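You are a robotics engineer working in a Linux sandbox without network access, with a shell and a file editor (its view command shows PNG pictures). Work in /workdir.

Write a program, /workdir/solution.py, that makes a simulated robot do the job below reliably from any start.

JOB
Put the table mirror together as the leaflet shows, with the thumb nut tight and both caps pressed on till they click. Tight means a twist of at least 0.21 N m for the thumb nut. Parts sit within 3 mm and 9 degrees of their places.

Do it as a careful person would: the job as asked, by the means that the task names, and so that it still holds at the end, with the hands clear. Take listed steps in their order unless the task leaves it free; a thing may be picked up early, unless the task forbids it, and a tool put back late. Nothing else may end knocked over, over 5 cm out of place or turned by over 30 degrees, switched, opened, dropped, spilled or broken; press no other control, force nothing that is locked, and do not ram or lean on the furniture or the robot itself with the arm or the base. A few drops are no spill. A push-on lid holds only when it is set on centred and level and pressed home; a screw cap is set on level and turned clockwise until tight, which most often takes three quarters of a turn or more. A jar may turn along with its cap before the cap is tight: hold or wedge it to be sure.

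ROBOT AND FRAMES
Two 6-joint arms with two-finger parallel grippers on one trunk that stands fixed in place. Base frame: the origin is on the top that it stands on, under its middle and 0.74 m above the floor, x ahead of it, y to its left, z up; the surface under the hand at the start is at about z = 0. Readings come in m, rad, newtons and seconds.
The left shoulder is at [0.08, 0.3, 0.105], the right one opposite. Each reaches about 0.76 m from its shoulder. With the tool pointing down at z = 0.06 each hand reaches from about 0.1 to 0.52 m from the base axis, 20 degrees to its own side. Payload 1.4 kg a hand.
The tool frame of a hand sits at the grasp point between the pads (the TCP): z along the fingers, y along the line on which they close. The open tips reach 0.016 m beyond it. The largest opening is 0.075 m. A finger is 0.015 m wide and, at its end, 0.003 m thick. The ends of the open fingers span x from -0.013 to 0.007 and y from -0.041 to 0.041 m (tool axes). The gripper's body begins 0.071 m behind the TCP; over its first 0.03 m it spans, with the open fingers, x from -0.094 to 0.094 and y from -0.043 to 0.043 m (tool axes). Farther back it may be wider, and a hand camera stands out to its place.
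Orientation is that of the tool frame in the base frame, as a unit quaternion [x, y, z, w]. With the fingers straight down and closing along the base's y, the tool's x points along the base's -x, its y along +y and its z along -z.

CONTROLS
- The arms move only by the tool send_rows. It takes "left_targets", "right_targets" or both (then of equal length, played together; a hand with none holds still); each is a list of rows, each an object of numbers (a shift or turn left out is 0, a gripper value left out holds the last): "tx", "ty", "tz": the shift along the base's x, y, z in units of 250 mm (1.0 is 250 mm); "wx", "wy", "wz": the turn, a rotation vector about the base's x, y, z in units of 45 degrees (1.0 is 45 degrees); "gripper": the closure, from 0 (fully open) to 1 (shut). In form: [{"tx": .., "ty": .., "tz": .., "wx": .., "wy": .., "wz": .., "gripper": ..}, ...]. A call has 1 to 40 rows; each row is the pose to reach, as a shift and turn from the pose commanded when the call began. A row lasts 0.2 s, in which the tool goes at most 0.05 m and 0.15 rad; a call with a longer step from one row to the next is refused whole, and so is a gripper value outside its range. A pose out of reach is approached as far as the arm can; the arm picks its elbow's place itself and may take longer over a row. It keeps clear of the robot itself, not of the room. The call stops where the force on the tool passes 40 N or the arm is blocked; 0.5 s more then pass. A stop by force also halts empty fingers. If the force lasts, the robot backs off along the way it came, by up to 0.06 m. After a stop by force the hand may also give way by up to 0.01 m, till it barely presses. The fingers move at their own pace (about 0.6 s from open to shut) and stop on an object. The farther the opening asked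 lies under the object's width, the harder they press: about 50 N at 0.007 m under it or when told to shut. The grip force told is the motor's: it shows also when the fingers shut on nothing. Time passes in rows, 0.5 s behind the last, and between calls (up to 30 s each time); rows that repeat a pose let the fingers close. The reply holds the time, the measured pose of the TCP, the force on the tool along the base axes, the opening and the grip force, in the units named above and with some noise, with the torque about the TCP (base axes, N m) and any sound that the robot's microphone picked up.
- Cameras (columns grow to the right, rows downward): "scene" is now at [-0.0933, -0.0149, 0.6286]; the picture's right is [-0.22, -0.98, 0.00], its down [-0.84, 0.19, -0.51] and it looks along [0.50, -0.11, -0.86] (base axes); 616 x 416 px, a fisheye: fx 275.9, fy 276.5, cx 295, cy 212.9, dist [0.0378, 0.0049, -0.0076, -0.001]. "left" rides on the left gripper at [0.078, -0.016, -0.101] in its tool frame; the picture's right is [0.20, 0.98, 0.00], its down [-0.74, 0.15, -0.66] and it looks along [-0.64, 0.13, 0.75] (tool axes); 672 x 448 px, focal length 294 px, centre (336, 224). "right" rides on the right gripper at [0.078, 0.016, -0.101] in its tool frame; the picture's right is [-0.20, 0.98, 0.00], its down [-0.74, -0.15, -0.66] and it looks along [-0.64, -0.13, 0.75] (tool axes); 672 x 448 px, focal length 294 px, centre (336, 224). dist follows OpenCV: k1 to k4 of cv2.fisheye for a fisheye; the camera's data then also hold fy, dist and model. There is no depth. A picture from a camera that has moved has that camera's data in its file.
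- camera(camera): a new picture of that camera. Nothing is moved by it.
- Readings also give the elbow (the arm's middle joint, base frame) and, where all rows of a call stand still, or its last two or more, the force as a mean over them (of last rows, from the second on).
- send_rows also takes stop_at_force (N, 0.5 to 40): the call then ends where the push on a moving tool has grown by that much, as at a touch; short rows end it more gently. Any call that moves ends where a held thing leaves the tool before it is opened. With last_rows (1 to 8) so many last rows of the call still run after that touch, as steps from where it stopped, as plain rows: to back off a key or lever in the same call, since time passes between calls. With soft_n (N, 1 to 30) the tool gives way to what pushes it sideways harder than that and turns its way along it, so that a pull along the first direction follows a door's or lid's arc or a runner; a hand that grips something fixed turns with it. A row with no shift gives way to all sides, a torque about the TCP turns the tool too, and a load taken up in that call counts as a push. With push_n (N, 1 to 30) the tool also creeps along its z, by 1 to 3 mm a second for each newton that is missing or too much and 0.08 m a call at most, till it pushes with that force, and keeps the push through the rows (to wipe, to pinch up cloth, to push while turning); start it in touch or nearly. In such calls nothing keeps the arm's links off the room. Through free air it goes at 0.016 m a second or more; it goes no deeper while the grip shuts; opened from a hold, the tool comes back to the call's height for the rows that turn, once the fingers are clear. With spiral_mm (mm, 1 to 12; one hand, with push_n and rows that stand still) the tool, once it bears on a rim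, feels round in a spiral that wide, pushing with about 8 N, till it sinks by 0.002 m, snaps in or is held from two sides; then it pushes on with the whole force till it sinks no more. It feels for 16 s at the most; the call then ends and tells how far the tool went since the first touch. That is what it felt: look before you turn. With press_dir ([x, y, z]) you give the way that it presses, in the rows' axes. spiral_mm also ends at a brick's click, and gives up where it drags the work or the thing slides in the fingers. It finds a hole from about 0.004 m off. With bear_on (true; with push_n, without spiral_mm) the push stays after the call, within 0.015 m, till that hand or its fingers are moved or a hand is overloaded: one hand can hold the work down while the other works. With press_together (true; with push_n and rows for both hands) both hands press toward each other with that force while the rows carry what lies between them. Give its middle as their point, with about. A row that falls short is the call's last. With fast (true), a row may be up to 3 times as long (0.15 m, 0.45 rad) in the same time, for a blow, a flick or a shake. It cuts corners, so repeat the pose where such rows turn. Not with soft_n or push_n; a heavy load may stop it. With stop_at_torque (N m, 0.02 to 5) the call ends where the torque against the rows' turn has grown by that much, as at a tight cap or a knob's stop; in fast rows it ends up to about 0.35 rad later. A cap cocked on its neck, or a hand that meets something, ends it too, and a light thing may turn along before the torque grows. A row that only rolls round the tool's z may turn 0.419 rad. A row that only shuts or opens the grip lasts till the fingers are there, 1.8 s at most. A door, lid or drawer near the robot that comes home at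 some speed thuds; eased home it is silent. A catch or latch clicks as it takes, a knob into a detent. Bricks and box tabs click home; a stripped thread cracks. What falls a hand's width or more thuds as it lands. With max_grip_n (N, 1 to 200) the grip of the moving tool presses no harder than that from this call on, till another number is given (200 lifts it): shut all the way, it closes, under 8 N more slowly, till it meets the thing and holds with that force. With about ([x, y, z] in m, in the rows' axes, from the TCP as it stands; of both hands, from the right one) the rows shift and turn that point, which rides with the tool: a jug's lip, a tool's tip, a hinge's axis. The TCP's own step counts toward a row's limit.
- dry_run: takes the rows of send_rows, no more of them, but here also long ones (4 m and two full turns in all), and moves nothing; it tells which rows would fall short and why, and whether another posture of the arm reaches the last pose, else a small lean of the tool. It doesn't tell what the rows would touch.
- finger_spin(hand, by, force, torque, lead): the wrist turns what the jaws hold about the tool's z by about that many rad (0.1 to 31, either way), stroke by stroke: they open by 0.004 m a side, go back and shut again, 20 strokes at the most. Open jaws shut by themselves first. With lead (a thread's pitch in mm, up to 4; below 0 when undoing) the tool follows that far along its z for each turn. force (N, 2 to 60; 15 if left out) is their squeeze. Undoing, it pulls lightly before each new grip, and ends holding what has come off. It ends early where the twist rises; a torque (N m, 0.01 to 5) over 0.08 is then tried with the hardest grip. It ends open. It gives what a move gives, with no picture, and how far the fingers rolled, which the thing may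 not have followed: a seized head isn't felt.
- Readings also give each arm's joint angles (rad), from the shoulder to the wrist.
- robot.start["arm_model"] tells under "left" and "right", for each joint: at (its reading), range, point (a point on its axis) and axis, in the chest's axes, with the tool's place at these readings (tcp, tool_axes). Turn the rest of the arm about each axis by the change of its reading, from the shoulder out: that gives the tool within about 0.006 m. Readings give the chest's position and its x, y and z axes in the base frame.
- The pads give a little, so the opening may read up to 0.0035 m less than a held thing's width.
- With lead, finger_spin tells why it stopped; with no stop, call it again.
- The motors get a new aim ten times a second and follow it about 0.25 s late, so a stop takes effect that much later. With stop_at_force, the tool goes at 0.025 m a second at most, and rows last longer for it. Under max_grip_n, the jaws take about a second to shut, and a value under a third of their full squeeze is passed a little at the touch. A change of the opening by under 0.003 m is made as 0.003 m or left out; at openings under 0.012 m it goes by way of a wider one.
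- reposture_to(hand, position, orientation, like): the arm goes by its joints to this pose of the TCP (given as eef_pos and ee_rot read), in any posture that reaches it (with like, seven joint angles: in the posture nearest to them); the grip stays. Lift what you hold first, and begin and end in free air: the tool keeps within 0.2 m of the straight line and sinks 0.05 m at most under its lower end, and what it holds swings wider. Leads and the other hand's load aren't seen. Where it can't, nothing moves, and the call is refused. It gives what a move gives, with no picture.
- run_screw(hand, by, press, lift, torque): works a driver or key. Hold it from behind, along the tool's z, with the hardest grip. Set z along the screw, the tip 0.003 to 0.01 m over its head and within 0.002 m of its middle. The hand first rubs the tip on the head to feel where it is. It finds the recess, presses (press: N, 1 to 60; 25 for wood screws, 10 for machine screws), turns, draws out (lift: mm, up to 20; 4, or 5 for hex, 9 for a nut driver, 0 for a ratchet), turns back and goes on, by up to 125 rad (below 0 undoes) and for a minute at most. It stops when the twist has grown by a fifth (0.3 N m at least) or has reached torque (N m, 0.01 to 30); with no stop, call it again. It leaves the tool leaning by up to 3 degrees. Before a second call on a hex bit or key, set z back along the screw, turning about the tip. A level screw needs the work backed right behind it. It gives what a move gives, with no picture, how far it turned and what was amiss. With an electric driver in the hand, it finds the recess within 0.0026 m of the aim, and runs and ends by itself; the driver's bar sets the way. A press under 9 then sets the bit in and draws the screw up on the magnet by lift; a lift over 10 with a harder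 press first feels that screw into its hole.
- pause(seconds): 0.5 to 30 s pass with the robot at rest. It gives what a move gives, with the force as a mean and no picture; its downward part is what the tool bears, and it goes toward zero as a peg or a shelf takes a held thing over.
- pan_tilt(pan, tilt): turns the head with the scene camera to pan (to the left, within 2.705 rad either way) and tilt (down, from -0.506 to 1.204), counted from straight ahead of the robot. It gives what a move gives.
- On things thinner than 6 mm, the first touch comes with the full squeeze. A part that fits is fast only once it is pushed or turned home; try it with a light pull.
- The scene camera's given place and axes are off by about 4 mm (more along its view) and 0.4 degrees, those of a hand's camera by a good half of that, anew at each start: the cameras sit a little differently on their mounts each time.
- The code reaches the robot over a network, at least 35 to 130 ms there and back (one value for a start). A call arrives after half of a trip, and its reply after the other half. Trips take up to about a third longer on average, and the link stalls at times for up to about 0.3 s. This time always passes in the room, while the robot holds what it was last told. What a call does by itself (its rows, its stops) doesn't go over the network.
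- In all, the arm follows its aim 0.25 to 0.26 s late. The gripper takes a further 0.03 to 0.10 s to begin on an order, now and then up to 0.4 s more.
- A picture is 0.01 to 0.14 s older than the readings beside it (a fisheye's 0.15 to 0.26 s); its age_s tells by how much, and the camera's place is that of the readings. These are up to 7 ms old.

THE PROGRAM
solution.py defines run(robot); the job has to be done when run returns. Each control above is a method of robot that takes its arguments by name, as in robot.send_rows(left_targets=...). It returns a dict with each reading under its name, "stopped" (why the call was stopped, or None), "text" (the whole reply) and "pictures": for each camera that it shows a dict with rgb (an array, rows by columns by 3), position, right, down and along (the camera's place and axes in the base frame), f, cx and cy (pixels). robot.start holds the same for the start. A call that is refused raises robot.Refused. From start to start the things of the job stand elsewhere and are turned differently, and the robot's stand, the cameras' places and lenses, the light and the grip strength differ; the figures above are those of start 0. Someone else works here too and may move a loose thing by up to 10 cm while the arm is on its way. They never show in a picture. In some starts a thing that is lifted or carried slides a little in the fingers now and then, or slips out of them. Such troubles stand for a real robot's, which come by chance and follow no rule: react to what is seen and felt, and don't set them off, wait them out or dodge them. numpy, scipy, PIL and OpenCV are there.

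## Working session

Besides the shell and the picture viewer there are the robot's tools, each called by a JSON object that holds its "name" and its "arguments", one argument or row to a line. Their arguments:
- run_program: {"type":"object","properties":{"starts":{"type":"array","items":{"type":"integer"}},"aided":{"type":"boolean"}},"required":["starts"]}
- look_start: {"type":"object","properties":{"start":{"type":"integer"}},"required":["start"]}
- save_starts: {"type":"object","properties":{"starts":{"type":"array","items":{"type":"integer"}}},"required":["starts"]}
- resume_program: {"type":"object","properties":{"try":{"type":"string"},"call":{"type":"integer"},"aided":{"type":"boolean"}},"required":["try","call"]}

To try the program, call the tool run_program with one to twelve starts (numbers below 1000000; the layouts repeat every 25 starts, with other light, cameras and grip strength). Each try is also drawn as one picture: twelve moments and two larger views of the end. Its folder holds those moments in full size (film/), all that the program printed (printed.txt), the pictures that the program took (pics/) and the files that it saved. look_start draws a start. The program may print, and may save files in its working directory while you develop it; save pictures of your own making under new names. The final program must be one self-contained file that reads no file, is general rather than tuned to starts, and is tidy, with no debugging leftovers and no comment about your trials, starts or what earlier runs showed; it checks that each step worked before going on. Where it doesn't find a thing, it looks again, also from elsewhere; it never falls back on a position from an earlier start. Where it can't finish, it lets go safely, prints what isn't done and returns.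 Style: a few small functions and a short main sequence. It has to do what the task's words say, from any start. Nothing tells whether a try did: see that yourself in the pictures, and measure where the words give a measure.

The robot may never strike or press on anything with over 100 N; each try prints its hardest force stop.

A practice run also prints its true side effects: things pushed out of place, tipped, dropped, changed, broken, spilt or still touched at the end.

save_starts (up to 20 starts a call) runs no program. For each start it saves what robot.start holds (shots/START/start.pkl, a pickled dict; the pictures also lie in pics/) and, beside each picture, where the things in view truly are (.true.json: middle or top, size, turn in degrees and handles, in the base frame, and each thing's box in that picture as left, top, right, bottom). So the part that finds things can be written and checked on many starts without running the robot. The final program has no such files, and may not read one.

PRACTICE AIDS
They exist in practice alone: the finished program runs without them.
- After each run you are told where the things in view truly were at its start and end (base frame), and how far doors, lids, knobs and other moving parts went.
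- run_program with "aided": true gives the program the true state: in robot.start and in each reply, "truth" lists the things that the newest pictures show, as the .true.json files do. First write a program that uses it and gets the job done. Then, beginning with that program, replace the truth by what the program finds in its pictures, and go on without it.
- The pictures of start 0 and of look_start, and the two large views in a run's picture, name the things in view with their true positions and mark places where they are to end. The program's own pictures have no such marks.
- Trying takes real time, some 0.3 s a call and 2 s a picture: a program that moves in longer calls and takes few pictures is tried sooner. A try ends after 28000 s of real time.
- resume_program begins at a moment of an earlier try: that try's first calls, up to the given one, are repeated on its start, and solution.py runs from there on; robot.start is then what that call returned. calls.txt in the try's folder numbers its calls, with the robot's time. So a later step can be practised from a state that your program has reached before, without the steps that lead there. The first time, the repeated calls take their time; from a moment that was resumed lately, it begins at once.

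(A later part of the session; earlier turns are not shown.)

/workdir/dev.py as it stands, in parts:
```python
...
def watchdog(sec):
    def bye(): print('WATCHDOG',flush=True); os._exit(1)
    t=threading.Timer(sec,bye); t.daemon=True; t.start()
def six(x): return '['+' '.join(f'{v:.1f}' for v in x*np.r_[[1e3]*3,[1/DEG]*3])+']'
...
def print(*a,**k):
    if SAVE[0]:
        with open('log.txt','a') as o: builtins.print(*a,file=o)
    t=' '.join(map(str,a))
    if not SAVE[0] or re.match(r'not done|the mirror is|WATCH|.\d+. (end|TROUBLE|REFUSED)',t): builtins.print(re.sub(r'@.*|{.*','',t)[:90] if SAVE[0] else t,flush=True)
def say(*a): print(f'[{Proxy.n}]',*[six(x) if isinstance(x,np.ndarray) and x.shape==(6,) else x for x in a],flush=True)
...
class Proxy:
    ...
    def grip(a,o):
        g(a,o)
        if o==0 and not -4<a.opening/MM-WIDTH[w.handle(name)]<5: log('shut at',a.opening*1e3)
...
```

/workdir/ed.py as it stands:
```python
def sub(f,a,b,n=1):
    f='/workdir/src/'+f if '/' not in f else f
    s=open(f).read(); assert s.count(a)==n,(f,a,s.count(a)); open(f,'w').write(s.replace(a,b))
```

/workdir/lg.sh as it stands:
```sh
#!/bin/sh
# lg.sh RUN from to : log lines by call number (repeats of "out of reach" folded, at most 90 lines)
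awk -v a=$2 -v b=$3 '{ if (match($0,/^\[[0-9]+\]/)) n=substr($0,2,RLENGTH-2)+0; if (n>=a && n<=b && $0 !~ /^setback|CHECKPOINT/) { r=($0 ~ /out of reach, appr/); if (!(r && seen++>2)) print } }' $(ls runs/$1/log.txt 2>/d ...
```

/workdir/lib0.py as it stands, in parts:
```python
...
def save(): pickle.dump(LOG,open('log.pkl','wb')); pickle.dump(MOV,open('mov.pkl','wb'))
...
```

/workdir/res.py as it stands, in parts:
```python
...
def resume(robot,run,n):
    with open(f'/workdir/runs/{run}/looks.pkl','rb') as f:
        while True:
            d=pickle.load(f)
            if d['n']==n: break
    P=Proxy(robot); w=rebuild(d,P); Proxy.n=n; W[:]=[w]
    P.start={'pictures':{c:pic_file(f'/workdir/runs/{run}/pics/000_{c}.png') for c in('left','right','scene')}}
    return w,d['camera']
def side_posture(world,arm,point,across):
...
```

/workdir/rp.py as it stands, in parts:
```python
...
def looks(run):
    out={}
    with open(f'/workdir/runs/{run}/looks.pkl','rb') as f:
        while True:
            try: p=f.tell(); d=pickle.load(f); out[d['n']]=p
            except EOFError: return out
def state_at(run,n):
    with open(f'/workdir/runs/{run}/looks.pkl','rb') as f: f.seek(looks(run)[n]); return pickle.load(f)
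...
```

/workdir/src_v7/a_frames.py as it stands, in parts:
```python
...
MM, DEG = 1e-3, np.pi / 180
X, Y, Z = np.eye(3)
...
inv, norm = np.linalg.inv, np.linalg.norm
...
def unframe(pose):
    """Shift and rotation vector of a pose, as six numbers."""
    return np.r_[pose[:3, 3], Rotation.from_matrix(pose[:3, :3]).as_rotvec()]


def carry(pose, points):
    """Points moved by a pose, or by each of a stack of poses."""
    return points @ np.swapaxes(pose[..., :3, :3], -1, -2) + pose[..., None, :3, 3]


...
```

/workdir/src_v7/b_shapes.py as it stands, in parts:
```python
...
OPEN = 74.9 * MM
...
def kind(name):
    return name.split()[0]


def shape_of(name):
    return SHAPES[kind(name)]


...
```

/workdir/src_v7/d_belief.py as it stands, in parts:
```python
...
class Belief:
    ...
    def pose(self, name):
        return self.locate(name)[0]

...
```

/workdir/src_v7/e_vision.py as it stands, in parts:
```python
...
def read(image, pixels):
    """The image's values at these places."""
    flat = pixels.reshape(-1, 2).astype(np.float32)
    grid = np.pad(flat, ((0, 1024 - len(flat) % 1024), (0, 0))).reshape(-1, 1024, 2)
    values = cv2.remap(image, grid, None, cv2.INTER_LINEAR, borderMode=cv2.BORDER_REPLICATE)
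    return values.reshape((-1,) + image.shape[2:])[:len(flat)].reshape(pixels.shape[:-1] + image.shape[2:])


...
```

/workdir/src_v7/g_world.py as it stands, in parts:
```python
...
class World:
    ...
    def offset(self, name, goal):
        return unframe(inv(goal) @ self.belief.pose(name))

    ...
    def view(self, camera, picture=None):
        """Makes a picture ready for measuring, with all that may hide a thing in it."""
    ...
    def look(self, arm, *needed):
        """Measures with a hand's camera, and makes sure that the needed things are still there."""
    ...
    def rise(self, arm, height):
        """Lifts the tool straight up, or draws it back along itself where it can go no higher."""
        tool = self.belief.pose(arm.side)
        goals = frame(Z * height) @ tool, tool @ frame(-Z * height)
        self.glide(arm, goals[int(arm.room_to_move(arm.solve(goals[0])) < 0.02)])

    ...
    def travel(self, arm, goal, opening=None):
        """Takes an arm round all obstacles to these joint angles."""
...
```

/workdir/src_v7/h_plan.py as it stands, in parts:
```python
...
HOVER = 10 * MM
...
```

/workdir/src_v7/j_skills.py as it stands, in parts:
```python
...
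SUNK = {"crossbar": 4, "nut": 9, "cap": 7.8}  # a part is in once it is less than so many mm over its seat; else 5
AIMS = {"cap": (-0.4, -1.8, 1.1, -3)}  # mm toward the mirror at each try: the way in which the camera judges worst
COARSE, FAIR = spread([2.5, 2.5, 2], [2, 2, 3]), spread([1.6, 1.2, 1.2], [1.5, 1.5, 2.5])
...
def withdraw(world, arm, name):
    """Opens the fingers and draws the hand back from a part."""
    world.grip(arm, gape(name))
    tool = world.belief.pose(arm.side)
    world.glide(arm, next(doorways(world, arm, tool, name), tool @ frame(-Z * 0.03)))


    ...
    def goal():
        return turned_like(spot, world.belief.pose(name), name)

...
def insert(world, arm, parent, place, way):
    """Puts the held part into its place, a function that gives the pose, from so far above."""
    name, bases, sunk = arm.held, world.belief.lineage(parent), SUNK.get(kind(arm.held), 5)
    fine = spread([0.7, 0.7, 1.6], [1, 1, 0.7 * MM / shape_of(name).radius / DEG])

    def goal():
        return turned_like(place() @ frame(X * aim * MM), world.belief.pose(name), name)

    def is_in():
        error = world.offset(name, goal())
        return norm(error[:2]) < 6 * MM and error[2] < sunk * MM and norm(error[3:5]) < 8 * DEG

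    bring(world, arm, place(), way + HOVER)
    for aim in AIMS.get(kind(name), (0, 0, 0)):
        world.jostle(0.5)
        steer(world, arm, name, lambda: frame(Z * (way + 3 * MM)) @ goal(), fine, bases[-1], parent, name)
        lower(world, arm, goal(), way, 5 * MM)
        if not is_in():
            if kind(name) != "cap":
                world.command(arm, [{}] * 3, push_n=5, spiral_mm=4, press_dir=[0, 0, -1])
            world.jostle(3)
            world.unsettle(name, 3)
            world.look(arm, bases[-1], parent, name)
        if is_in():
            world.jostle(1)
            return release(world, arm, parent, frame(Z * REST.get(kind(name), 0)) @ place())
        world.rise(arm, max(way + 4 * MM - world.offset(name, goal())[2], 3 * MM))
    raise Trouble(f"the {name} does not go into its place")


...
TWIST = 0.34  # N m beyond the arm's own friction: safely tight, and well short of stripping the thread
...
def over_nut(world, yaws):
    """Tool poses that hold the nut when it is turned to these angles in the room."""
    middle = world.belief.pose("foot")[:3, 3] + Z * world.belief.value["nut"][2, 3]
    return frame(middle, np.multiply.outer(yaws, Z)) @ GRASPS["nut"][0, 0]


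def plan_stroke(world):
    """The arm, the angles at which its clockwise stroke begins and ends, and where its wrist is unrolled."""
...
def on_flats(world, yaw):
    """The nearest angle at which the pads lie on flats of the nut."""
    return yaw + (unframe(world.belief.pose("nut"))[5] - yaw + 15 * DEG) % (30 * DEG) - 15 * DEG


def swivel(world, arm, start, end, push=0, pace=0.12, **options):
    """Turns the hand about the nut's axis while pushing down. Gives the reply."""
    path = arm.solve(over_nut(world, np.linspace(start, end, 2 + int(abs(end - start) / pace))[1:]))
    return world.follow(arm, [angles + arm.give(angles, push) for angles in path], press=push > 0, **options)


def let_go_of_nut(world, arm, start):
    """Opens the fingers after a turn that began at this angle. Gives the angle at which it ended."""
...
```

```bash
cd /workdir && grep -H "lowered mirror" runs/03[034]_*/log.txt | sed 's/runs\///; s/\/log.txt//' | cut -c1-110; ./lg.sh 034_start289 355 400 190 50
```

```text
030_start225:[330] lowered mirror [-0.1 1.5 2.9 -0.1 -0.7 0.2]
030_start226:[386] lowered mirror [-2.8 1.9 3.2 -0.2 -1.0 0.3]
030_start228:[336] lowered mirror [-0.3 2.2 4.0 0.1 -1.1 0.1]
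030_start235:[368] lowered mirror [-6.7 1.1 18.4 0.4 3.1 -0.1]
030_start235:[381] lowered mirror [1.3 -0.1 0.9 -0.2 0.3 0.1]
030_start238:[349] lowered mirror [0.5 2.0 3.0 0.3 -0.8 0.7]
030_start242:[362] lowered mirror [0.6 -1.6 2.1 -0.9 -0.4 0.3]
030_start243:[340] lowered mirror [-0.4 1.7 3.0 0.9 -0.9 0.0]
030_start247:[319] lowered mirror [-2.3 -0.2 2.0 -0.1 -0.2 -0.1]
030_start248:[329] lowered mirror [-1.0 1.6 2.4 0.3 -0.4 -0.3]
030_start249:[337] lowered mirror [-0.1 0.4 2.9 -0.0 -0.9 0.3]
033_start251:[364] lowered mirror [7.5 -2.1 16.9 -1.0 -3.1 0.4]
033_start251:[377] lowered mirror [-0.1 -3.3 25.4 -1.4 -0.4 -0.2]
033_start251:[392] lowered mirror [-0.6 -0.2 2.2 -0.2 -0.5 -0.2]
033_start254:[348] lowered mirror [-0.4 0.2 2.9 0.2 0.4 -0.1]
033_start256:[352] lowered mirror [0.3 0.0 3.5 0.5 -1.1 -0.2]
033_start257:[333] lowered mirror [-1.3 -0.4 1.3 0.6 -0.2 -0.4]
033_start258:[339] lowered mirror [-2.0 -0.2 2.8 -0.4 -0.6 -0.3]
033_start259:[369] lowered mirror [2.7 -1.0 2.2 -0.3 0.7 0.7]
033_start260:[340] lowered mirror [2.6 -1.1 23.3 0.5 0.4 -0.2]
033_start260:[356] lowered mirror [3.8 -0.7 25.0 -0.2 0.6 -0.2]
033_start260:[370] lowered mirror [0.2 2.2 3.4 0.2 0.9 0.3]
033_start262:[425] lowered mirror [0.9 -0.0 2.1 -0.4 -0.5 -0.0]
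033_start264:[334] lowered mirror [0.6 -0.9 2.8 -1.1 -0.7 0.6]
033_start266:[355] lowered mirror [0.1 1.9 3.4 -0.1 -0.7 0.5]
033_start267:[377] lowered mirror [0.2 0.8 1.8 0.5 -0.5 0.5]
033_start271:[386] lowered mirror [3.0 2.1 3.4 -0.3 0.9 -0.3]
034_start275:[356] lowered mirror [1.6 1.1 3.1 0.3 -0.9 -0.2]
034_start277:[353] lowered mirror [2.0 2.2 1.9 0.4 -0.4 0.2]
034_start278:[382] lowered mirror [-0.3 1.7 4.4 -0.4 -1.1 0.1]
034_start280:[400] lowered mirror [-0.7 0.7 0.9 1.1 -0.1 -0.5]
034_start286:[328] lowered mirror [1.2 -0.5 3.6 0.5 1.1 0.3]
034_start288:[365] lowered mirror [1.1 1.3 3.9 -1.6 -1.4 0.3]
034_start289:[373] lowered mirror [6.1 -1.4 23.9 -1.4 -3.4 -0.1]
034_start289:[389] lowered mirror [5.5 -2.7 20.8 -1.6 -2.8 0.0]
034_start289:[410] lowered mirror [2.6 -5.4 22.2 -1.2 -1.3 -0.5]
034_start289:[440] lowered mirror [1.8 1.8 13.6 0.4 -0.4 0.1]
034_start289:[460] lowered mirror [-1.4 -0.6 12.1 -0.6 -1.1 0.6]
034_start289:[530] lowered mirror [1.4 -1.2 1.7 -0.6 -0.7 0.1]
034_start290:[349] lowered mirror [-0.2 -0.5 2.8 -0.2 -1.1 0.4]
034_start293:[347] lowered mirror [1.0 0.2 2.3 0.3 -0.7 0.0]
034_start296:[327] lowered mirror [0.8 -0.9 1.6 0.5 0.3 -0.1]
034_start297:[338] lowered mirror [-2.3 0.2 2.9 -0.5 -0.3 0.2]
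034_start298:[328] lowered mirror [-1.9 0.1 1.8 -0.1 0.6 0.2]
[355] look r rac 97/137 mir 70>0mm>84/170 cap2 90/95 | 
[357] look r rac 83/141 mir 90/157 cap2 91/139 | 
[359] look r rac 88/157 mir 91/147 cap2 95/130 | 
[359] steered right [1.2 0.7 -0.7 -0.1 -0.1 -0.2] 3 calls
[359] at mirror pitch 45 roll 0 up -0.7
[362] look r rac 93/111 mir 90/105 cap2 94/132 | 
[362] in hand mirror [-1.1 0.1 1.1 0.1 0.2 -0.1] w11.8
[364] look r mir 56>4mm>90/90 pos1 79/58 cro 99/61 pos2 83/142 hol 93/143 | 
[367] look r pos1 91/118 mir 80/93 cro 93/58 pos2 90/125 hol 89/128 | 
[369] look r pos1 83/101 mir 92/92 cro 99/51 pos2 89/143 hol 90/121 | 
[369] steered mirror [0.2 0.4 -1.1 -0.0 0.2 0.1] 6 calls
[373] lowered mirror [6.1 -1.4 23.9 -1.4 -3.4 -0.1]
[374] send_rows  the right tool went since the first touch: [0.0004, -0.0014, -0.0013]
[375] look r pos1 96/164 cro 99/15 mir 93/78 pos2 97/184 hol 37>2mm>72/59 | 
[377] look r pos1 91/161 cro 99/27 mir 94/82 pos2 98/158 hol 86/143 | 
[382] look r pos1 75/112 mir 94/92 cro 95/45 pos2 84/144 hol 90/115 | 
[384] look r pos1 76/111 mir 84/84 cro 99/44 pos2 84/145 hol 89/111 | 
[385] steered mirror [-0.6 0.0 -0.3 0.1 0.1 -0.1] 9 calls
[389] lowered mirror [5.5 -2.7 20.8 -1.6 -2.8 0.0]
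[390] send_rows  the right tool went since the first touch: [-0.0063, 0.0001, -0.0053]
[391] look r pos1 94/174 mir 97/131 pos2 99/168 !hol 14/35 p1.0 | 
[393] look r pos1 81/156 mir 96/68 pos2 96/161 !hol 38/49 p1.0 | 
[400] look r !pos1 38/124 p0.5 mir 90/87 cro 69>1mm>93/42 pos2 75/51 hol 80/119 | 
```

```bash
cd /workdir && cat t_yaw.py; export OMP_NUM_THREADS=1; timeout 200 python t_yaw.py 'runs/03[034]_*' | cut -c1-200; ./lg.sh 034_start278 215 285 210 70
```

```text
from rp import *
import glob
for d in sorted(glob.glob(sys.argv[1])):
    run=d[5:]; out=[]; last=None
    for n in looks(run):
        s=state_at(run,n); val,par=s['b'][:2]
        if par['crossbar']!='foot': continue
        y=(unframe(val['crossbar'])[5]/DEG+90)%180-90; tag=len(s['w']['done'])
        if last is None or abs(y-last[0])>1.0 or tag!=last[1] and tag in(3,4,5): out.append(f'{n}:{tag}:{y:.1f}'); last=y,tag
    builtins.print(run,' '.join(out),f'END {y:.1f}')
030_start225 111:2:0.0 112:3:-1.1 256:4:-0.9 285:5:-1.3 334:7:-0.1 348:7:-1.2 END -1.1
030_start226 146:2:0.0 147:3:0.8 296:4:3.6 326:5:3.6 390:7:0.3 404:7:3.2 END 3.7
030_start228 131:2:0.0 132:3:0.2 261:4:-0.5 284:5:-0.5 END -0.5
030_start235 135:2:0.0 136:3:-1.6 204:3:-0.2 287:3:2.5 288:4:5.1 318:5:5.1 END 5.1
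030_start238 139:2:0.0 140:3:0.7 277:4:-0.4 302:5:-0.1 END 0.1
030_start241  END 0.1
030_start242 133:2:0.0 134:3:-0.2 284:4:-0.5 308:5:-0.3 END -1.1
030_start243 132:2:0.0 133:3:1.1 260:3:-0.0 261:4:-0.3 283:5:-0.2 END -0.0
030_start246 127:2:0.0 128:3:-0.3 272:4:-0.2 320:4:-1.3 554:4:-2.3 END -2.4
030_start247 113:2:0.0 114:3:-0.2 241:4:-0.6 270:5:-0.7 325:7:2.6 337:7:-0.0 END -0.8
030_start248 130:2:0.0 131:3:0.6 258:3:-0.4 259:4:-0.7 284:5:-0.6 END -1.1
030_start249 140:2:0.0 141:3:0.7 275:4:-0.0 296:5:0.0 END 0.1
033_start251 137:2:0.0 138:3:0.1 269:3:-3.6 270:4:-7.4 315:5:-6.8 322:5:-7.9 END -7.5
033_start254 122:2:0.0 123:3:0.9 258:3:2.7 259:4:5.1 304:5:5.7 352:7:2.4 354:7:4.7 358:7:7.1 END 6.4
033_start256 150:2:0.0 151:3:0.5 277:4:-0.3 310:5:0.5 408:7:-2.4 410:7:0.2 420:7:-0.9 END -0.1
033_start257 129:2:0.0 130:3:-0.2 256:4:-4.8 289:5:-4.6 337:7:-1.4 339:7:-4.5 341:7:-5.8 445:8:-4.7 END -5.1
033_start258 131:2:0.0 132:3:-0.7 269:4:-1.2 296:5:-0.7 END -1.2
033_start259 127:2:0.0 128:3:-0.7 262:4:-0.9 285:5:-0.5 467:8:-1.9 469:8:-0.5 END -0.1
033_start260 124:2:0.0 125:3:1.5 179:3:0.2 261:4:0.5 290:5:0.4 END 0.3
033_start262 131:2:0.0 132:3:-0.3 259:3:5.2 273:3:3.0 286:3:5.5 295:3:2.7 310:4:5.4 350:4:0.9 352:4:5.2 361:5:5.3 END 5.4
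033_start264 123:2:0.0 124:3:0.9 269:4:0.2 293:5:0.3 340:7:-1.1 354:7:0.3 END 0.7
033_start266 143:2:0.0 144:3:-0.2 283:4:-1.1 307:5:-1.2 END -1.2
033_start267 177:2:0.0 178:3:-0.8 310:4:-0.9 334:5:-1.0 413:8:-3.1 530:8:-0.6 532:8:-2.4 END -1.8
033_start271 144:2:0.0 145:3:-0.2 305:3:2.6 306:4:5.7 335:5:5.6 352:5:0.3 354:5:5.5 END 5.4
034_start275 127:2:0.0 128:3:-0.3 255:3:2.2 256:4:3.6 305:5:3.5 360:7:0.4 362:7:2.8 374:7:3.9 383:7:-0.1 385:7:1.7 387:7:4.3 END 4.4
034_start277 124:2:0.0 125:3:0.8 266:4:-1.0 292:5:-0.5 323:6:0.5 373:7:-0.5 END -0.6
034_start278 126:2:0.0 127:3:-0.1 296:3:-4.3 297:4:-7.4 341:5:-7.9 436:7:-1.7 451:8:-3.7 469:8:-6.5 END -7.4
034_start280 126:2:0.0 127:3:-1.0 330:4:-1.4 352:5:-1.5 END -1.3
034_start286 116:2:0.0 117:3:0.2 251:4:-0.5 279:5:-0.2 END -0.2
034_start288 163:2:0.0 164:3:0.4 293:4:0.3 323:5:0.3 437:8:-0.8 453:8:0.3 END 0.4
034_start289 156:2:0.0 157:3:-0.1 290:4:-0.2 327:5:-0.0 417:6:1.9 427:6:0.7 536:7:2.6 544:7:0.1 END -0.7
034_start290 131:2:0.0 132:3:0.6 273:4:-0.6 297:5:-0.6 END -0.7
034_start293 108:2:0.0 109:3:0.3 268:4:1.5 294:5:1.7 END 1.4
034_start296 118:2:0.0 119:3:-0.5 244:4:-0.8 281:5:-1.3 331:7:-0.0 339:7:1.6 344:7:-0.5 391:8:-1.5 END -1.5
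034_start297 126:2:0.0 127:3:-0.2 271:4:-0.8 292:5:-0.8 END -0.9
034_start298 123:2:0.0 124:3:0.7 252:4:0.3 276:5:0.5 END 0.2
[215] stroke -180 z2.4 M 0.08
[216] look r cro 94/74 foo 95/277 hol 76/55 pos1 99/40 col 99/60 nut 95/240 cap2 74/24 cap1 80/16 | 
[221] stroke -181 z2.0 M 0.0
[226] stroke -179 z1.5 M 0.04
[237] stroke -180 z1.0 M 0.04 0.09 0.06 0.07 0.05 0.04 0.05
[238] look r cro 90/76 foo 95/275 hol 75/52 pos1 99/38 col 99/53 nut 90/235 cap2 80/26 cap1 94/19 | 
[249] stroke -181 z0.5 M 0.09 0.08 0.07 0.1 0.08 0.06 0.08
[260] stroke -179 z0.0 M 0.05 0.07 0.07 0.03 0.12 0.1 0.2
[261] look r cro 92/85 foo 98/283 hol 74/56 pos1 99/62 col 99/64 nut 92/233 cap2 81/22 cap1 85/14 | 
```

```bash
cd /workdir && for f in runs/03[034]_*/log.txt; do awk -v r=$f '/lowered/{l=$0} /went since the first touch/{s=1; m=l; sub(/.*: /,"",$0); t=$0; next} s&&/released|lowered|TROUBLE/{print substr(r,10,8), m, t, "->", $2; s=0}' $f; done | cut -c1-150
```

```text
start225 [83] lowered column [-0.4 -0.5 55.8 1.2 -0.5 -0.1] it sank and bears again, or is held from two sides; the commanded pose is now the measured
start235 [130] lowered crossbar [-1.2 -0.2 8.0 -0.9 0.3 -0.6] it sank and bears again, or is held from two sides; the commanded pose is now the measur
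start235 [157] lowered nut [-2.2 3.0 11.5 0.3 -0.3 -0.1] [0.0003, -0.0006, 0.0004] -> lowered
start235 [368] lowered mirror [-6.7 1.1 18.4 0.4 3.1 -0.1] [-0.0024, 0.0, -0.0031] -> lowered
start238 [85] lowered column [0.1 -1.4 60.1 0.6 -0.6 -0.1] [0.0002, -0.0002, 0.0] -> lowered
start238 [104] lowered column [-0.7 -0.6 56.1 0.8 -1.2 -0.4] it sank and bears again, or is held from two sides; the commanded pose is now the measure
start242 [328] lowered post 2 [1.3 -2.5 22.3 0.0 -1.0 -0.6] it sank and bears again, or is held from two sides; the commanded pose is now the measured
start243 [80] lowered column [1.2 -1.7 57.8 0.8 0.1 -0.4] it sank and bears again, or is held from two sides; the commanded pose is now the measured o
start246 [151] lowered nut [-0.2 -1.6 10.5 -1.6 0.1 -0.2] [0.0002, 0.0, 0.0002] -> lowered
start246 [294] lowered post 1 [-0.1 -1.2 17.1 1.0 -1.5 1.3] [-0.0003, -0.0006, -0.0027] -> lowered
start246 [311] lowered post 1 [0.2 -1.7 18.1 0.4 -1.3 0.5] [-0.0002, -0.0011, -0.0039] -> lowered
start246 [331] lowered post 1 [1.0 -2.6 18.7 0.7 -1.3 0.4] [-0.0004, -0.0005, -0.0037] -> TROUBLE
start246 [344] lowered post 1 [0.5 -2.1 17.8 1.0 -1.7 0.4] [-0.0003, -0.0009, -0.0031] -> lowered
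start246 [362] lowered post 1 [0.2 -0.4 18.3 1.2 -1.4 0.7] [-0.0001, -0.001, -0.0034] -> lowered
start246 [377] lowered post 1 [0.5 -1.8 18.0 1.1 -1.6 0.6] [-0.0002, -0.0009, -0.0029] -> TROUBLE
start246 [389] lowered post 1 [-0.4 1.1 24.1 0.9 -0.2 0.4] [-0.0004, -0.0006, -0.0005] -> lowered
start246 [408] lowered post 1 [0.8 -1.8 17.7 0.7 -1.5 0.9] [-0.0004, -0.0006, -0.0032] -> lowered
start246 [426] lowered post 1 [-0.0 -0.9 18.2 1.4 -1.2 0.9] [-0.0003, -0.0006, -0.0031] -> TROUBLE
start246 [440] lowered post 1 [-0.5 -1.0 18.0 1.5 -1.3 0.9] [-0.0002, -0.0011, -0.003] -> lowered
start246 [453] lowered post 1 [-0.3 -0.8 18.0 1.6 -1.2 1.0] [-0.0002, -0.0004, -0.0028] -> lowered
start246 [468] lowered post 1 [-0.2 -0.9 18.1 1.7 -1.1 0.8] [-0.0003, -0.0007, -0.003] -> TROUBLE
start246 [480] lowered post 1 [-0.0 1.5 23.8 1.2 -0.0 -0.4] [-0.0002, -0.0008, -0.0004] -> lowered
start246 [501] lowered post 1 [-0.7 -1.7 18.0 1.4 -0.6 1.2] [-0.0003, -0.0008, -0.0035] -> lowered
start246 [514] lowered post 1 [-0.3 -1.6 19.3 1.1 -1.0 0.3] [0.0005, -0.0012, -0.005] -> TROUBLE
start246 [526] lowered post 1 [-0.5 -1.2 17.0 1.1 -0.8 1.2] [0.0, -0.0004, -0.0028] -> lowered
start246 [545] lowered post 1 [-0.1 -1.5 18.1 1.4 -1.0 0.9] [-0.0003, -0.0009, -0.0035] -> lowered
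start246 [558] lowered post 1 [0.0 -0.7 17.8 1.9 -0.5 1.3] [-0.0001, -0.0003, -0.0028] -> TROUBLE
start246 [571] lowered post 1 [-0.0 -1.1 8.6 0.1 -0.2 -0.1] [0.0002, -0.0007, -0.0052] -> released
start249 [98] lowered column [-2.0 0.1 58.2 -0.9 -0.2 0.0] it sank and bears again, or is held from two sides; the commanded pose is now the measured 
start251 [364] lowered mirror [7.5 -2.1 16.9 -1.0 -3.1 0.4] [0.0006, -0.0001, -0.003] -> lowered
start251 [377] lowered mirror [-0.1 -3.3 25.4 -1.4 -0.4 -0.2] it sank and bears again, or is held from two sides; the commanded pose is now the measur
start254 [117] lowered crossbar [-0.2 0.9 5.3 -0.1 -0.8 0.5] [0.0, -0.0005, -0.0001] -> released
start258 [151] lowered nut [-0.9 0.2 11.4 -0.4 -0.5 -0.1] [-0.0016, -0.0019, -0.0033] -> released
start259 [153] lowered nut [2.2 0.7 12.5 -0.0 0.0 0.3] [0.003, 0.0005, -0.0056] -> released
start260 [340] lowered mirror [2.6 -1.1 23.3 0.5 0.4 -0.2] [-0.0023, 0.0032, -0.0034] -> lowered
start260 [356] lowered mirror [3.8 -0.7 25.0 -0.2 0.6 -0.2] [0.0025, -0.0026, -0.0028] -> lowered
start262 [82] lowered column [-0.9 1.3 57.6 -0.7 -1.0 0.6] it sank and bears again, or is held from two sides; the commanded pose is now the measured 
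start264 [144] lowered nut [0.7 0.8 13.3 0.4 0.3 0.2] [0.0007, -0.0004, -0.0006] -> released
start267 [112] lowered column [-0.4 -0.5 10.8 -0.7 -0.6 -0.5] [0.0005, -0.0004, -0.0007] -> released
start271 [97] lowered column [-2.6 -0.7 57.9 0.8 -0.5 0.2] it sank and bears again, or is held from two sides; the commanded pose is now the measured 
start271 [163] lowered nut [2.0 -1.0 10.8 -0.0 -1.1 -0.3] [0.0, 0.0002, 0.0001] -> lowered
start271 [181] lowered nut [2.9 -1.2 12.0 -1.3 -1.6 0.1] [0.0001, 0.0001, 0.0002] -> lowered
start275 [81] lowered column [1.3 1.8 58.5 0.9 -0.6 -0.1] [-0.0005, -0.0001, 0.0] -> lowered
start277 [145] lowered nut [-2.4 1.0 11.0 0.3 -0.2 0.4] [0.0006, 0.0002, 0.0] -> lowered
start280 [146] lowered nut [-3.1 -0.3 17.4 -0.0 0.9 0.3] [-0.0007, 0.0003, 0.0003] -> lowered
start280 [163] lowered nut [1.5 -1.7 10.5 0.1 0.7 0.4] [-0.0007, 0.0003, 0.0] -> lowered
start280 [179] lowered nut [-0.6 -1.6 11.2 -0.4 0.4 -0.0] [-0.0008, 0.0003, 0.0002] -> TROUBLE
start280 [197] lowered nut [-0.3 -0.8 10.1 -0.2 0.9 0.4] [-0.0008, 0.0002, 0.0001] -> lowered
start288 [99] lowered column [2.1 -2.1 58.3 0.2 -0.2 -0.5] [0.0002, -0.0002, 0.0] -> lowered
start288 [112] lowered column [3.1 2.2 72.4 0.7 -0.7 -0.4] [0.0002, 0.0, 0.0002] -> lowered
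start289 [373] lowered mirror [6.1 -1.4 23.9 -1.4 -3.4 -0.1] [0.0004, -0.0014, -0.0013] -> lowered
start289 [389] lowered mirror [5.5 -2.7 20.8 -1.6 -2.8 0.0] [-0.0063, 0.0001, -0.0053] -> lowered
start289 [410] lowered mirror [2.6 -5.4 22.2 -1.2 -1.3 -0.5] [-0.0034, 0.0075, -0.0055] -> TROUBLE
start289 [440] lowered mirror [1.8 1.8 13.6 0.4 -0.4 0.1] it sank and bears again, or is held from two sides; the commanded pose is now the measured o
start289 [460] lowered mirror [-1.4 -0.6 12.1 -0.6 -1.1 0.6] it sank and bears again, or is held from two sides; the commanded pose is now the measure
start290 [126] lowered crossbar [1.1 -1.7 5.6 -0.2 -0.6 0.1] [-0.0002, -0.0004, 0.0] -> released
start290 [155] lowered nut [-0.8 -1.5 11.6 -0.0 0.0 -0.0] [-0.0025, -0.0022, -0.0043] -> released
start296 [90] lowered column [-2.3 -1.2 58.0 -0.0 -0.4 -0.1] [0.003, 0.0023, -0.0579] -> released
start297 [90] lowered column [-1.0 -1.4 59.0 0.2 -0.8 0.4] it sank and bears again, or is held from two sides; the commanded pose is now the measured 
start298 [91] lowered column [-0.5 -0.1 10.4 0.7 -0.6 0.3] [-0.0003, -0.0001, -0.0038] -> released
```

```bash
cd /workdir && for r in 034_start278 033_start251 033_start254 033_start262 033_start271 033_start257 034_start275 030_start235 034_start286 034_start297 034_start298 033_start258; do echo $r; grep -E "stroke" runs/$r/log.txt | tail -2 | cut -c1-200; grep -E "at nut" runs/$r/log.txt | tail -1;  grep -E "steered (left|right)" runs/$r/log.txt | awk -v n=$(grep -E "at nut" runs/$r/log.txt | tail -1 | sed 's/\].*//; s/\[//') '$1=="["n"]"'; done
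```

```text
034_start278
[260] stroke -179 z0.0 M 0.05 0.07 0.07 0.03 0.12 0.1 0.2
[293] stroke -43 z0.0 M 0.02 0.03 0.06 0.02 0.05 -0.03 0.1 0.1 0.07 0.05 0.1 0.11 0.1 0.14 0.13 0.15 0.13 0.16 0.18 0.2 0.19 0.24 0.24 0.27 0.31 0.29 0.31 0.36 0.41
[179] at nut pitch 1 roll -1 up -1.0
[179] steered right [0.6 1.1 0.4 -0.1 -0.0 0.1] 3 calls
033_start251
[247] stroke -25 z0.0 M 0.2
[266] stroke -15 z0.0 M 0.02 0.01 0.02 0.05 0.04 0.03 0.01 0.2 0.24 0.28 0.28 0.32 0.29 0.37 0.36 0.41
[161] at nut pitch 1 roll -0 up -1.0
[161] steered right [0.9 -0.4 -1.1 0.0 0.1 -0.3] 1 calls
033_start254
[240] stroke -49 z0.0 M 0.14 0.33
[255] stroke -8 z0.1 M 0.04 0.04 0.02 0.04 0.04 0.02 0.09 0.23 0.21 0.28 0.33 0.38
[153] at nut pitch -1 roll 1 up -1.0
[153] steered left [-1.1 0.2 -0.0 -0.2 -0.5 -0.1] 3 calls
033_start262
[294] stroke -3 z0.0 M -0.25
[306] stroke -1 z0.0 M 0.03 0.05 0.02 0.04 0.06 0.05 -0.05 0.22 0.44
[290] at nut pitch -0 roll -0 up -1.0
[290] steered right [-0.6 -0.4 0.5 -0.1 0.0 0.0] 3 calls
033_start271
[288] stroke -76 z0.1 M 0.13 0.13 0.25
[302] stroke -5 z0.1 M 0.03 -0.01 0.02 0.01 0.02 0.02 -0.07 0.21 0.3 0.33 0.41
[205] at nut pitch -1 roll -0 up -1.0
[205] steered right [-0.1 -0.0 -0.9 -0.2 -0.2 0.1] 4 calls
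033_start257
[238] stroke -101 z-0.0 M 0.07 0.15 0.19 0.34
[252] stroke -5 z0.6 M 0.03 0.06 0.05 0.06 0.07 0.01 0.21 0.34 0.37 0.5
[155] at nut pitch 1 roll 0 up -1.0
[155] steered right [-1.2 0.2 -0.3 -0.1 -0.2 -0.0] 3 calls
034_start275
[238] stroke -50 z0.2 M 0.11 0.23
[252] stroke -6 z0.3 M 0.02 0.02 0.03 0.03 0.04 0.05 -0.02 0.27 0.32 0.31 0.38
[157] at nut pitch 1 roll 0 up -1.0
[157] steered right [-0.5 0.5 0.0 0.1 -0.2 -0.4] 3 calls
030_start235
[269] stroke -24 z0.0 M 0.02
[284] stroke -7 z0.0 M 0.03 0.03 0.04 0.03 0.05 0.01 -0.05 0.22 0.3 0.37 0.37 0.42
[183] at nut pitch 1 roll -0 up -1.0
[183] steered right [0.1 0.5 0.6 -0.2 0.2 0.2] 5 calls
034_start286
[231] stroke -50 z0.4 M 0.08 0.23
[247] stroke -10 z0.4 M 0.03 0.06 0.04 0.05 0.03 0.02 0.05 0.26 0.27 0.3 0.33 0.3 0.4
[150] at nut pitch -1 roll 0 up -1.0
[150] steered left [-0.1 0.8 0.2 -0.4 -0.3 -0.4] 1 calls
034_start297
[251] stroke -74 z0.0 M 0.05 0.12 0.24
[267] stroke -9 z0.2 M 0.05 0.03 0.05 0.03 0.03 0.03 0.21 0.29 0.32 0.34 0.35 0.4
[150] at nut pitch -0 roll 1 up -1.0
[150] steered right [1.0 -1.0 -1.0 0.1 -0.0 0.1] 1 calls
034_start298
[236] stroke -49 z0.4 M 0.15 0.26
[248] stroke -2 z0.2 M 0.01 0.04 0.05 0.04 0.04 0.0 0.09 0.3 0.38
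[155] at nut pitch 1 roll -0 up -1.0
[155] steered right [0.6 -0.9 0.2 -0.1 -0.3 0.2] 4 calls
033_start258
[246] stroke -29 z0.0 M 0.2
[265] stroke -15 z0.2 M 0.02 0.02 0.05 0.06 0.03 0.04 -0.09 0.22 0.24 0.26 0.28 0.3 0.35 0.36 0.37 0.4
[160] at nut pitch -0 roll 0 up -1.0
[160] steered right [-0.3 1.1 -0.8 -0.2 -0.1 0.3] 1 calls
```

```bash
cd /workdir && cat rp.py | head -40; cat > t_yaw2.py <<'E'
from rp import *
import glob
for run in sys.argv[1:]:
    out=[]; ns=[]
    for n in looks(run):
        s=state_at(run,n); val,par=s['b'][:2]
        if par['nut']!='foot': continue
        f=unframe(val['foot'])[5]/DEG; y=(unframe(val['crossbar'])[5]/DEG+90)%180-90; tag=len(s['w']['done'])
        out.append(f'{n}:f{f:.1f} c{y:.1f}')
        if tag>=4:
            ns.append(n)
            if len(ns)>1: break
    builtins.print(run,' | '.join(out[-6:]))
E
export OMP_NUM_THREADS=1; timeout 200 python t_yaw2.py 034_start278 033_start251 033_start254 033_start262 033_start271 033_start257 034_start275 030_start235 030_start226 034_start286 034_start297 034_start298 033_start258 034_start290 034_start288
```

```text
"""replay helpers: load(run) -> dict n->state ; world_at(run,n) -> (w, view, pic)"""
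import sys,json,glob,time
exec(open('/workdir/core.py').read()+open('/workdir/dev.py').read())
from PIL import Image
import functools
@functools.lru_cache(4)
def looks(run):
    out={}
    with open(f'/workdir/runs/{run}/looks.pkl','rb') as f:
        while True:
            try: p=f.tell(); d=pickle.load(f); out[d['n']]=p
            except EOFError: return out
def state_at(run,n):
    with open(f'/workdir/runs/{run}/looks.pkl','rb') as f: f.seek(looks(run)[n]); return pickle.load(f)
def picture(run,k):
    fs=[f for f in sorted(glob.glob(f'/workdir/runs/{run}/pics/*.png')) if not f.split('/')[-1].startswith('000_')]
    return pic_file(fs[k-1])
def pic_file(f):
    j=json.load(open(f[:-4]+'.json')); j['rgb']=np.array(Image.open(f).convert('RGB')); j['file']=f; return j
def fake_robot(run):
    class R:
        start={'pictures':{c:pic_file(f'/workdir/runs/{run}/pics/000_{c}.png') for c in('left','right','scene')}}
        class Refused(Exception): pass
    return R
def world_at(run,n):
    d=state_at(run,n); w=rebuild(d,fake_robot(run)); pic=picture(run,d['pic']); Proxy.n=n; Proxy.truth=d['truth']
    return w,w.view(d['camera'],pic)
def crop(view,name,sc=5,half=45,names=None,extra={}):
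    u=view.project(view.things[name][None,:3,3])[0].round().astype(int); im=overlay(view,names,sc,extra); raw=overlay(view,['x'],sc)
    def c(i): i=np.pad(i,((half*sc,)*2,(half*sc,)*2,(0,0))); x,y=np.clip(u,0,np.array(view.rgb.shape[1::-1])-1); return i[y*sc:(y+2*half)*sc,x*sc:(x+2*half)*sc]
    return np.vstack([c(raw),c(im)])
def show(ims,f='/tmp/a.png'): Image.fromarray(np.hstack(ims) if isinstance(ims,list) else ims).save(f)
def why(w,arm,angles,opening,margin=0.002,load=None):
    """which tests of Room.free fail"""
    out=[]; angles=angles[None]
    for n,p in {**w.poses(arm.held),'walls':None}.items():
        room=Room(w,{} if p is None else {n:p})
        if p is not None: room.maps[room.maps==1000]=0
        pts=carry(arm.tool_at(angles),np.vstack([(FINGER_POINTS + Y * width / 2) * [1, sign, 1] for width in np.ravel(opening) for sign in (-1, 1)]))
        m,r=arm.balls(angles); a=(room.above(pts,np.array([[margin]]))-margin+2*MM)[0]
034_start278 216:f-104.0 c-0.1 | 238:f-104.1 c-0.0 | 261:f-104.0 c-0.1 | 296:f-109.1 c-4.3 | 297:f-110.8 c-7.4 | 299:f-110.8 c-7.4
033_start251 198:f69.5 c-0.0 | 220:f69.4 c-0.0 | 248:f69.3 c-0.0 | 269:f64.9 c-3.6 | 270:f64.4 c-7.4 | 272:f64.4 c-7.3
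033_start254 190:f-105.7 c0.0 | 212:f-102.9 c0.0 | 241:f-101.5 c0.0 | 258:f-124.4 c2.7 | 259:f-124.2 c5.1 | 261:f-124.3 c5.1
033_start262 288:f-143.3 c5.5 | 290:f-143.3 c5.4 | 295:f-143.3 c2.7 | 309:f-144.7 c2.6 | 310:f-144.9 c5.4 | 312:f-142.7 c5.4
033_start271 243:f50.4 c-0.1 | 259:f49.0 c-0.4 | 289:f47.9 c-0.4 | 305:f34.0 c2.6 | 306:f33.0 c5.7 | 309:f33.2 c5.5
033_start257 192:f-90.9 c0.1 | 208:f-96.6 c-0.0 | 239:f-96.9 c0.0 | 255:f-119.2 c0.0 | 256:f-119.6 c-4.8 | 258:f-119.7 c-4.7
034_start275 194:f-106.1 c-0.0 | 210:f-106.5 c-0.1 | 239:f-106.7 c-0.1 | 255:f-107.5 c2.2 | 256:f-107.6 c3.6 | 258:f-107.5 c3.6
030_start235 220:f-121.3 c-0.2 | 242:f-121.3 c-0.2 | 270:f-121.3 c-0.2 | 287:f-128.4 c2.5 | 288:f-128.8 c5.1 | 290:f-128.7 c5.0
030_start226 233:f-107.5 c0.0 | 244:f-107.0 c0.2 | 281:f-127.2 c0.0 | 295:f-138.4 c1.7 | 296:f-138.7 c3.6 | 298:f-138.8 c3.6
034_start286 187:f-91.3 c-0.0 | 203:f-92.1 c-0.0 | 232:f-93.7 c-0.0 | 250:f-94.4 c0.1 | 251:f-93.8 c-0.5 | 253:f-93.9 c-0.4
034_start297 203:f-89.5 c0.0 | 234:f-89.4 c0.0 | 252:f-89.4 c0.2 | 270:f-89.0 c-0.4 | 271:f-89.6 c-0.8 | 273:f-89.7 c-0.7
034_start298 192:f91.8 c0.1 | 208:f91.6 c0.0 | 237:f89.7 c0.0 | 251:f88.6 c0.4 | 252:f88.8 c0.3 | 255:f88.8 c0.3
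033_start258 197:f-106.5 c-0.1 | 219:f-107.8 c-0.2 | 247:f-107.8 c-0.1 | 268:f-110.4 c-0.4 | 269:f-110.8 c-1.2 | 272:f-110.7 c-1.3
034_start290 201:f-90.9 c-0.0 | 222:f-91.7 c-0.1 | 250:f-92.7 c-0.0 | 272:f-93.0 c-0.3 | 273:f-93.4 c-0.6 | 275:f-93.4 c-0.5
034_start288 227:f-92.5 c0.0 | 248:f-100.4 c-0.1 | 278:f-102.0 c-0.0 | 292:f-103.2 c0.1 | 293:f-103.2 c0.3 | 295:f-103.2 c0.3
```

```bash
cd /workdir && python - <<'E'
from ed import sub
sub('j_skills.py','''AIMS = {"cap": (-0.4, -1.8, 1.1, -3)}  # mm toward the mirror at each try: the way in which the camera judges worst''',
'''AIMS = {"cap": (-0.4, -1.8, 1.1, -3), "mirror": (0, 2, -2, 0)}  # mm along the crossbar, which the camera judges worst''')
sub('j_skills.py','''            if kind(name) != "cap":
                world.command''','''            if kind(name) not in AIMS:
                world.command''')
sub('j_skills.py','''        world.rise(arm, max(way + 4 * MM - world.offset(name, goal())[2], 3 * MM))
''','''        error = world.offset(name, goal())
        world.rise(arm, max(way + HOVER + shape_of(name).radius * norm(error[3:5]) - error[2], 3 * MM))
''')
E
cat > X.py <<'E'
exec(open('/workdir/res.py').read())
def tr(tag):
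    say(tag,' '.join(f"{t['name'].split()[-1]} {np.round(t['centre'],4).tolist()} y{t['yaw']} t{t['tilt']}" for t in Proxy.truth or [] if t['name'].split()[-1] in('foot','nut','crossbar')))
def run(robot):
    watchdog(900); w,cam=resume(robot,'034_start278',261); arm=w.arms['right']; o=w.arms['left']
    w.look(arm,'foot','nut'); tr('start')
    _,first,last,unrolled=plan_stroke(w)
    near=last; yaw=near-w.offset(arm.side,over_nut(w,near))[5]; say('angles',first/DEG,last/DEG,unrolled/DEG,yaw/DEG)
    c=w.belief.pose('crossbar'); top=carry(w.belief.pose('nut'),Z[None]*0.004)[0]
    w.travel(o,side_posture(w,o,top,Z),OPEN)
    def snap(tag):
        w.view('left'); tr(tag+f' pic{Proxy.pics} tool '+six(w.offset('right',over_nut(w,cur[0]))))
    start=yaw; yaw=on_flats(w,unrolled+10*DEG); cur=[yaw]
    def step(k,push):
        cur[0]=yaw-2*DEG*k
        return swivel(w,arm,yaw-2*DEG*(k-1),yaw-2*DEG*k,push)[arm.side+'_moment'][2]
    swivel(w,arm,start,yaw+10*DEG)
    friction=np.mean([step(k,0) for k in range(-4,1)][1:]); snap('open')
    w.grip(arm,0); snap(f'shut {arm.opening*1e3:.1f}')
    for k in range(24):
        twist=step(k,min(6+0.6*k,14))-friction
        if k%2==0 or twist>TWIST: snap(f'k{k} {twist:.2f} w{arm.opening*1e3:.1f}')
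        if twist>TWIST: break
    let_go_of_nut(w,arm,yaw); snap('let go')
    withdraw(w,arm,'nut'); snap('away')
E
python build.py dev.py X.py
```

```text
(no output)
```

{"name": "resume_program", "arguments": {
  "try": "034_start278",
  "call": 261,
  "aided": true
}}

```text
start 278: the program ran to its end; ended at 614 s after 50 calls; force stops 0; side effects: none; picture: runs/036_start278/film.png
truly, at the start (base frame, m): mirror foot middle [0.345, -0.085, 0.044], turned 178.0 degrees; cream column middle [0.247, -0.16, 0.025], turned 121.0 degrees; crossbar middle [0.082, -0.091, 0.016], turned -117.0 degrees; forked post middle [0.172, 0.105, 0.059], turned -45.0 degrees; forked post middle [0.218, 0.059, 0.059], turned -45.0 degrees; round mirror middle [0.52, -0.243, 0.08], turned -45.0 degrees; thumb nut middle [0.52, -0.142, 0.008], turned -158.0 degrees; post cap middle [0.266, -0.218, 0.009], turned 152.0 degrees; post cap middle [0.307, -0.262, 0.009], turned 76.0 degrees; leaflet middle [0.573, 0.022, 0.133], turned -51.0 degrees
truly, at the end (base frame, m): mirror foot middle [0.191, -0.088, 0.044], turned 70.0 degrees; cream column middle [0.191, -0.088, 0.041], turned 64.0 degrees; crossbar middle [0.191, -0.088, 0.082], turned -118.0 degrees; forked post middle [0.172, 0.105, 0.059], turned -45.0 degrees; forked post middle [0.218, 0.059, 0.059], turned -45.0 degrees; round mirror middle [0.52, -0.243, 0.08], turned -45.0 degrees; thumb nut middle [0.191, -0.088, 0.083], turned 127.0 degrees; post cap middle [0.266, -0.218, 0.009], turned 152.0 degrees; post cap middle [0.307, -0.262, 0.009], turned 76.0 degrees; leaflet middle [0.573, 0.022, 0.133], turned -51.0 degrees
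0.191, -0.088, 0.083] y163.0 t0
[277] look l  | 
[280] k4 0.08 w28.1 pic6 tool [-0.4 0.3 0.7 0.4 0.1 -0.5] foot [0.191, -0.088, 0.044] y70.0 t0 crossbar [0.191, -0.088, 0.082] y-117.0 t0 nut [0.191, -0.088, 0.083] y159.0 t0
[280] look l  | 
[283] k6 0.08 w28.1 pic7 tool [-0.4 0.3 0.8 0.4 0.1 -1.0] foot [0.191, -0.088, 0.044] y70.0 t0 crossbar [0.191, -0.088, 0.082] y-117.0 t0 nut [0.191, -0.088, 0.083] y155.0 t0
[283] look l  | 
[286] k8 0.12 w28.1 pic8 tool [-0.7 -0.2 0.8 0.4 0.1 -0.8] foot [0.191, -0.088, 0.044] y70.0 t0 crossbar [0.191, -0.088, 0.082] y-117.0 t0 nut [0.191, -0.088, 0.083] y151.0 t0
[286] look l  | 
[289] k10 0.11 w28.1 pic9 tool [-0.7 0.1 1.0 0.4 0.2 -1.0] foot [0.191, -0.088, 0.044] y70.0 t0 crossbar [0.191, -0.088, 0.082] y-118.0 t0 nut [0.191, -0.088, 0.083] y147.0 t0
[289] look l  | 
[292] k12 0.12 w28.1 pic10 tool [-0.6 0.7 1.2 0.4 0.2 -1.2] foot [0.191, -0.088, 0.044] y70.0 t0 crossbar [0.191, -0.088, 0.082] y-118.0 t0 nut [0.191, -0.088, 0.083] y144.0 t0
[292] look l  | 
[295] k14 0.15 w28.1 pic11 tool [-0.5 0.5 1.3 0.3 -0.5 -1.4] foot [0.191, -0.088, 0.044] y70.0 t0 crossbar [0.191, -0.088, 0.082] y-118.0 t0 nut [0.191, -0.088, 0.083] y140.0 t0
[295] look l  | 
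[298] k16 0.21 w28.1 pic12 tool [-0.6 0.5 1.3 0.3 -0.5 -1.9] foot [0.191, -0.088, 0.044] y70.0 t0 crossbar [0.191, -0.088, 0.082] y-118.0 t0 nut [0.191, -0.088, 0.083] y136.0 t0
[298] look l  | 
[301] k18 0.21 w28.1 pic13 tool [-0.4 0.2 1.2 0.3 -0.7 -1.6] foot [0.191, -0.088, 0.044] y70.0 t0 crossbar [0.191, -0.088, 0.082] y-118.0 t0 nut [0.191, -0.088, 0.083] y132.0 t0
[301] look l  | 
[304] k20 0.28 w28.1 pic14 tool [-0.4 0.1 1.2 0.3 -0.8 -1.9] foot [0.191, -0.088, 0.044] y70.0 t0 crossbar [0.191, -0.088, 0.082] y-118.0 t0 nut [0.191, -0.088, 0.083] y128.0 t0
[304] look l  | 
[306] k21 0.34 w28.1 pic15 tool [-0.5 0.3 1.3 0.3 -0.7 -2.1] foot [0.191, -0.088, 0.044] y70.0 t0 crossbar [0.191, -0.088, 0.082] y-118.0 t0 nut [0.191, -0.088, 0.083] y127.0 t0
[306] look l  | 
[307] stroke -40 z0.0 M 0.05 0.03 0.05 0.0 0.02 0.1 0.09 0.08 0.11 0.11 0.13 0.1 0.16 0.14 0.11 0.13 0.12 0.15 0.19 0.17 0.25 0.24 0.22 0.24 0.3 0.31 0.37
[308] let go pic16 tool [-0.2 1.9 -5.7 0.0 -0.8 -2.4] foot [0.191, -0.088, 0.044] y70.0 t0 crossbar [0.191, -0.088, 0.082] y-118.0 t0 nut [0.191, -0.088, 0.083] y127.0 t0
[308] look l  | 
[311] away pic17 tool [1.5 1.8 -40.1 0.3 -0.1 -2.6] foot [0.191, -0.088, 0.044] y70.0 t0 crossbar [0.191, -0.088, 0.082] y-118.0 t0 nut [0.191, -0.088, 0.083] y127.0 t0
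```

```bash
cd /workdir && grep -v "look l" runs/036_start278/printed.txt | head -14 | cut -c1-230; ls runs/036_start278/pics | tr '\n' ' '; python - <<'E'
from PIL import Image
import glob
fs=sorted(glob.glob('/workdir/runs/036_start278/pics/*left.png'))
print(len(fs))
ims=[Image.open(f).convert('RGB') for f in (fs[1],fs[2],fs[3],fs[-2])]
o=Image.new('RGB',(1344,896))
for k,i in enumerate(ims): o.paste(i,(672*(k%2),448*(k//2)))
o.save('/tmp/a.png')
E
```

```text
[262] look r cro 92/87 foo 99/283 hol 73/56 pos1 99/62 col 99/64 nut 89/233 cap2 81/22 cap1 85/14 | foo(9,5,-1 y1 t0/0) nut(10,5,0 y-3 t0/0)
[262] start foot [0.191, -0.088, 0.044] y70.0 t0 crossbar [0.191, -0.088, 0.082] y-118.0 t0 nut [0.191, -0.088, 0.083] y167.0 t0
[262] angles 479.99999999999994 300.0 405.0 316.5511964379281
[262] side posture 0.0 0.28957658928736735 [0.03 0.11 0.21] [958.1 -411.7 2343.8 52.9 68.4 57.9] 2
[270] open pic2 tool [0.3 0.5 0.3 -0.1 0.1 -0.2] foot [0.191, -0.088, 0.044] y70.0 t0 crossbar [0.191, -0.088, 0.082] y-118.0 t0 nut [0.191, -0.088, 0.083] y167.0 t0
[272] shut 28.1 pic3 tool [0.9 0.3 0.2 -0.1 0.1 -0.1] foot [0.191, -0.088, 0.044] y70.0 t0 crossbar [0.191, -0.088, 0.082] y-118.0 t0 nut [0.191, -0.088, 0.083] y167.0 t0
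[274] k0 0.08 w28.1 pic4 tool [-0.1 -0.1 0.6 0.1 0.1 -0.0] foot [0.191, -0.088, 0.044] y70.0 t0 crossbar [0.191, -0.088, 0.082] y-117.0 t0 nut [0.191, -0.088, 0.083] y167.0 t0
[277] k2 0.06 w28.1 pic5 tool [-0.2 0.3 0.6 0.3 0.0 -0.5] foot [0.191, -0.088, 0.044] y70.0 t0 crossbar [0.191, -0.088, 0.082] y-117.0 t0 nut [0.191, -0.088, 0.083] y163.0 t0
[280] k4 0.08 w28.1 pic6 tool [-0.4 0.3 0.7 0.4 0.1 -0.5] foot [0.191, -0.088, 0.044] y70.0 t0 crossbar [0.191, -0.088, 0.082] y-117.0 t0 nut [0.191, -0.088, 0.083] y159.0 t0
[283] k6 0.08 w28.1 pic7 tool [-0.4 0.3 0.8 0.4 0.1 -1.0] foot [0.191, -0.088, 0.044] y70.0 t0 crossbar [0.191, -0.088, 0.082] y-117.0 t0 nut [0.191, -0.088, 0.083] y155.0 t0
[286] k8 0.12 w28.1 pic8 tool [-0.7 -0.2 0.8 0.4 0.1 -0.8] foot [0.191, -0.088, 0.044] y70.0 t0 crossbar [0.191, -0.088, 0.082] y-117.0 t0 nut [0.191, -0.088, 0.083] y151.0 t0
[289] k10 0.11 w28.1 pic9 tool [-0.7 0.1 1.0 0.4 0.2 -1.0] foot [0.191, -0.088, 0.044] y70.0 t0 crossbar [0.191, -0.088, 0.082] y-118.0 t0 nut [0.191, -0.088, 0.083] y147.0 t0
[292] k12 0.12 w28.1 pic10 tool [-0.6 0.7 1.2 0.4 0.2 -1.2] foot [0.191, -0.088, 0.044] y70.0 t0 crossbar [0.191, -0.088, 0.082] y-118.0 t0 nut [0.191, -0.088, 0.083] y144.0 t0
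[295] k14 0.15 w28.1 pic11 tool [-0.5 0.5 1.3 0.3 -0.5 -1.4] foot [0.191, -0.088, 0.044] y70.0 t0 crossbar [0.191, -0.088, 0.082] y-118.0 t0 nut [0.191, -0.088, 0.083] y140.0 t0
303_right.json 303_right.png 304_right.json 304_right.png 312_left.json 312_left.png 314_left.json 314_left.png 316_left.json 316_left.png 320_left.json 320_left.png 323_left.json 323_left.png 326_left.json 326_left.png 329_left.json 329_left.png 332_left.json 332_left.png 335_left.json 335_left.png 338_left.json 338_left.png 341_left.json 341_left.png 344_left.json 344_left.png 347_left.json 347_left.png 349_left.json 349_left.png 351_left.json 351_left.png 354_left.json 354_left.png 16
```

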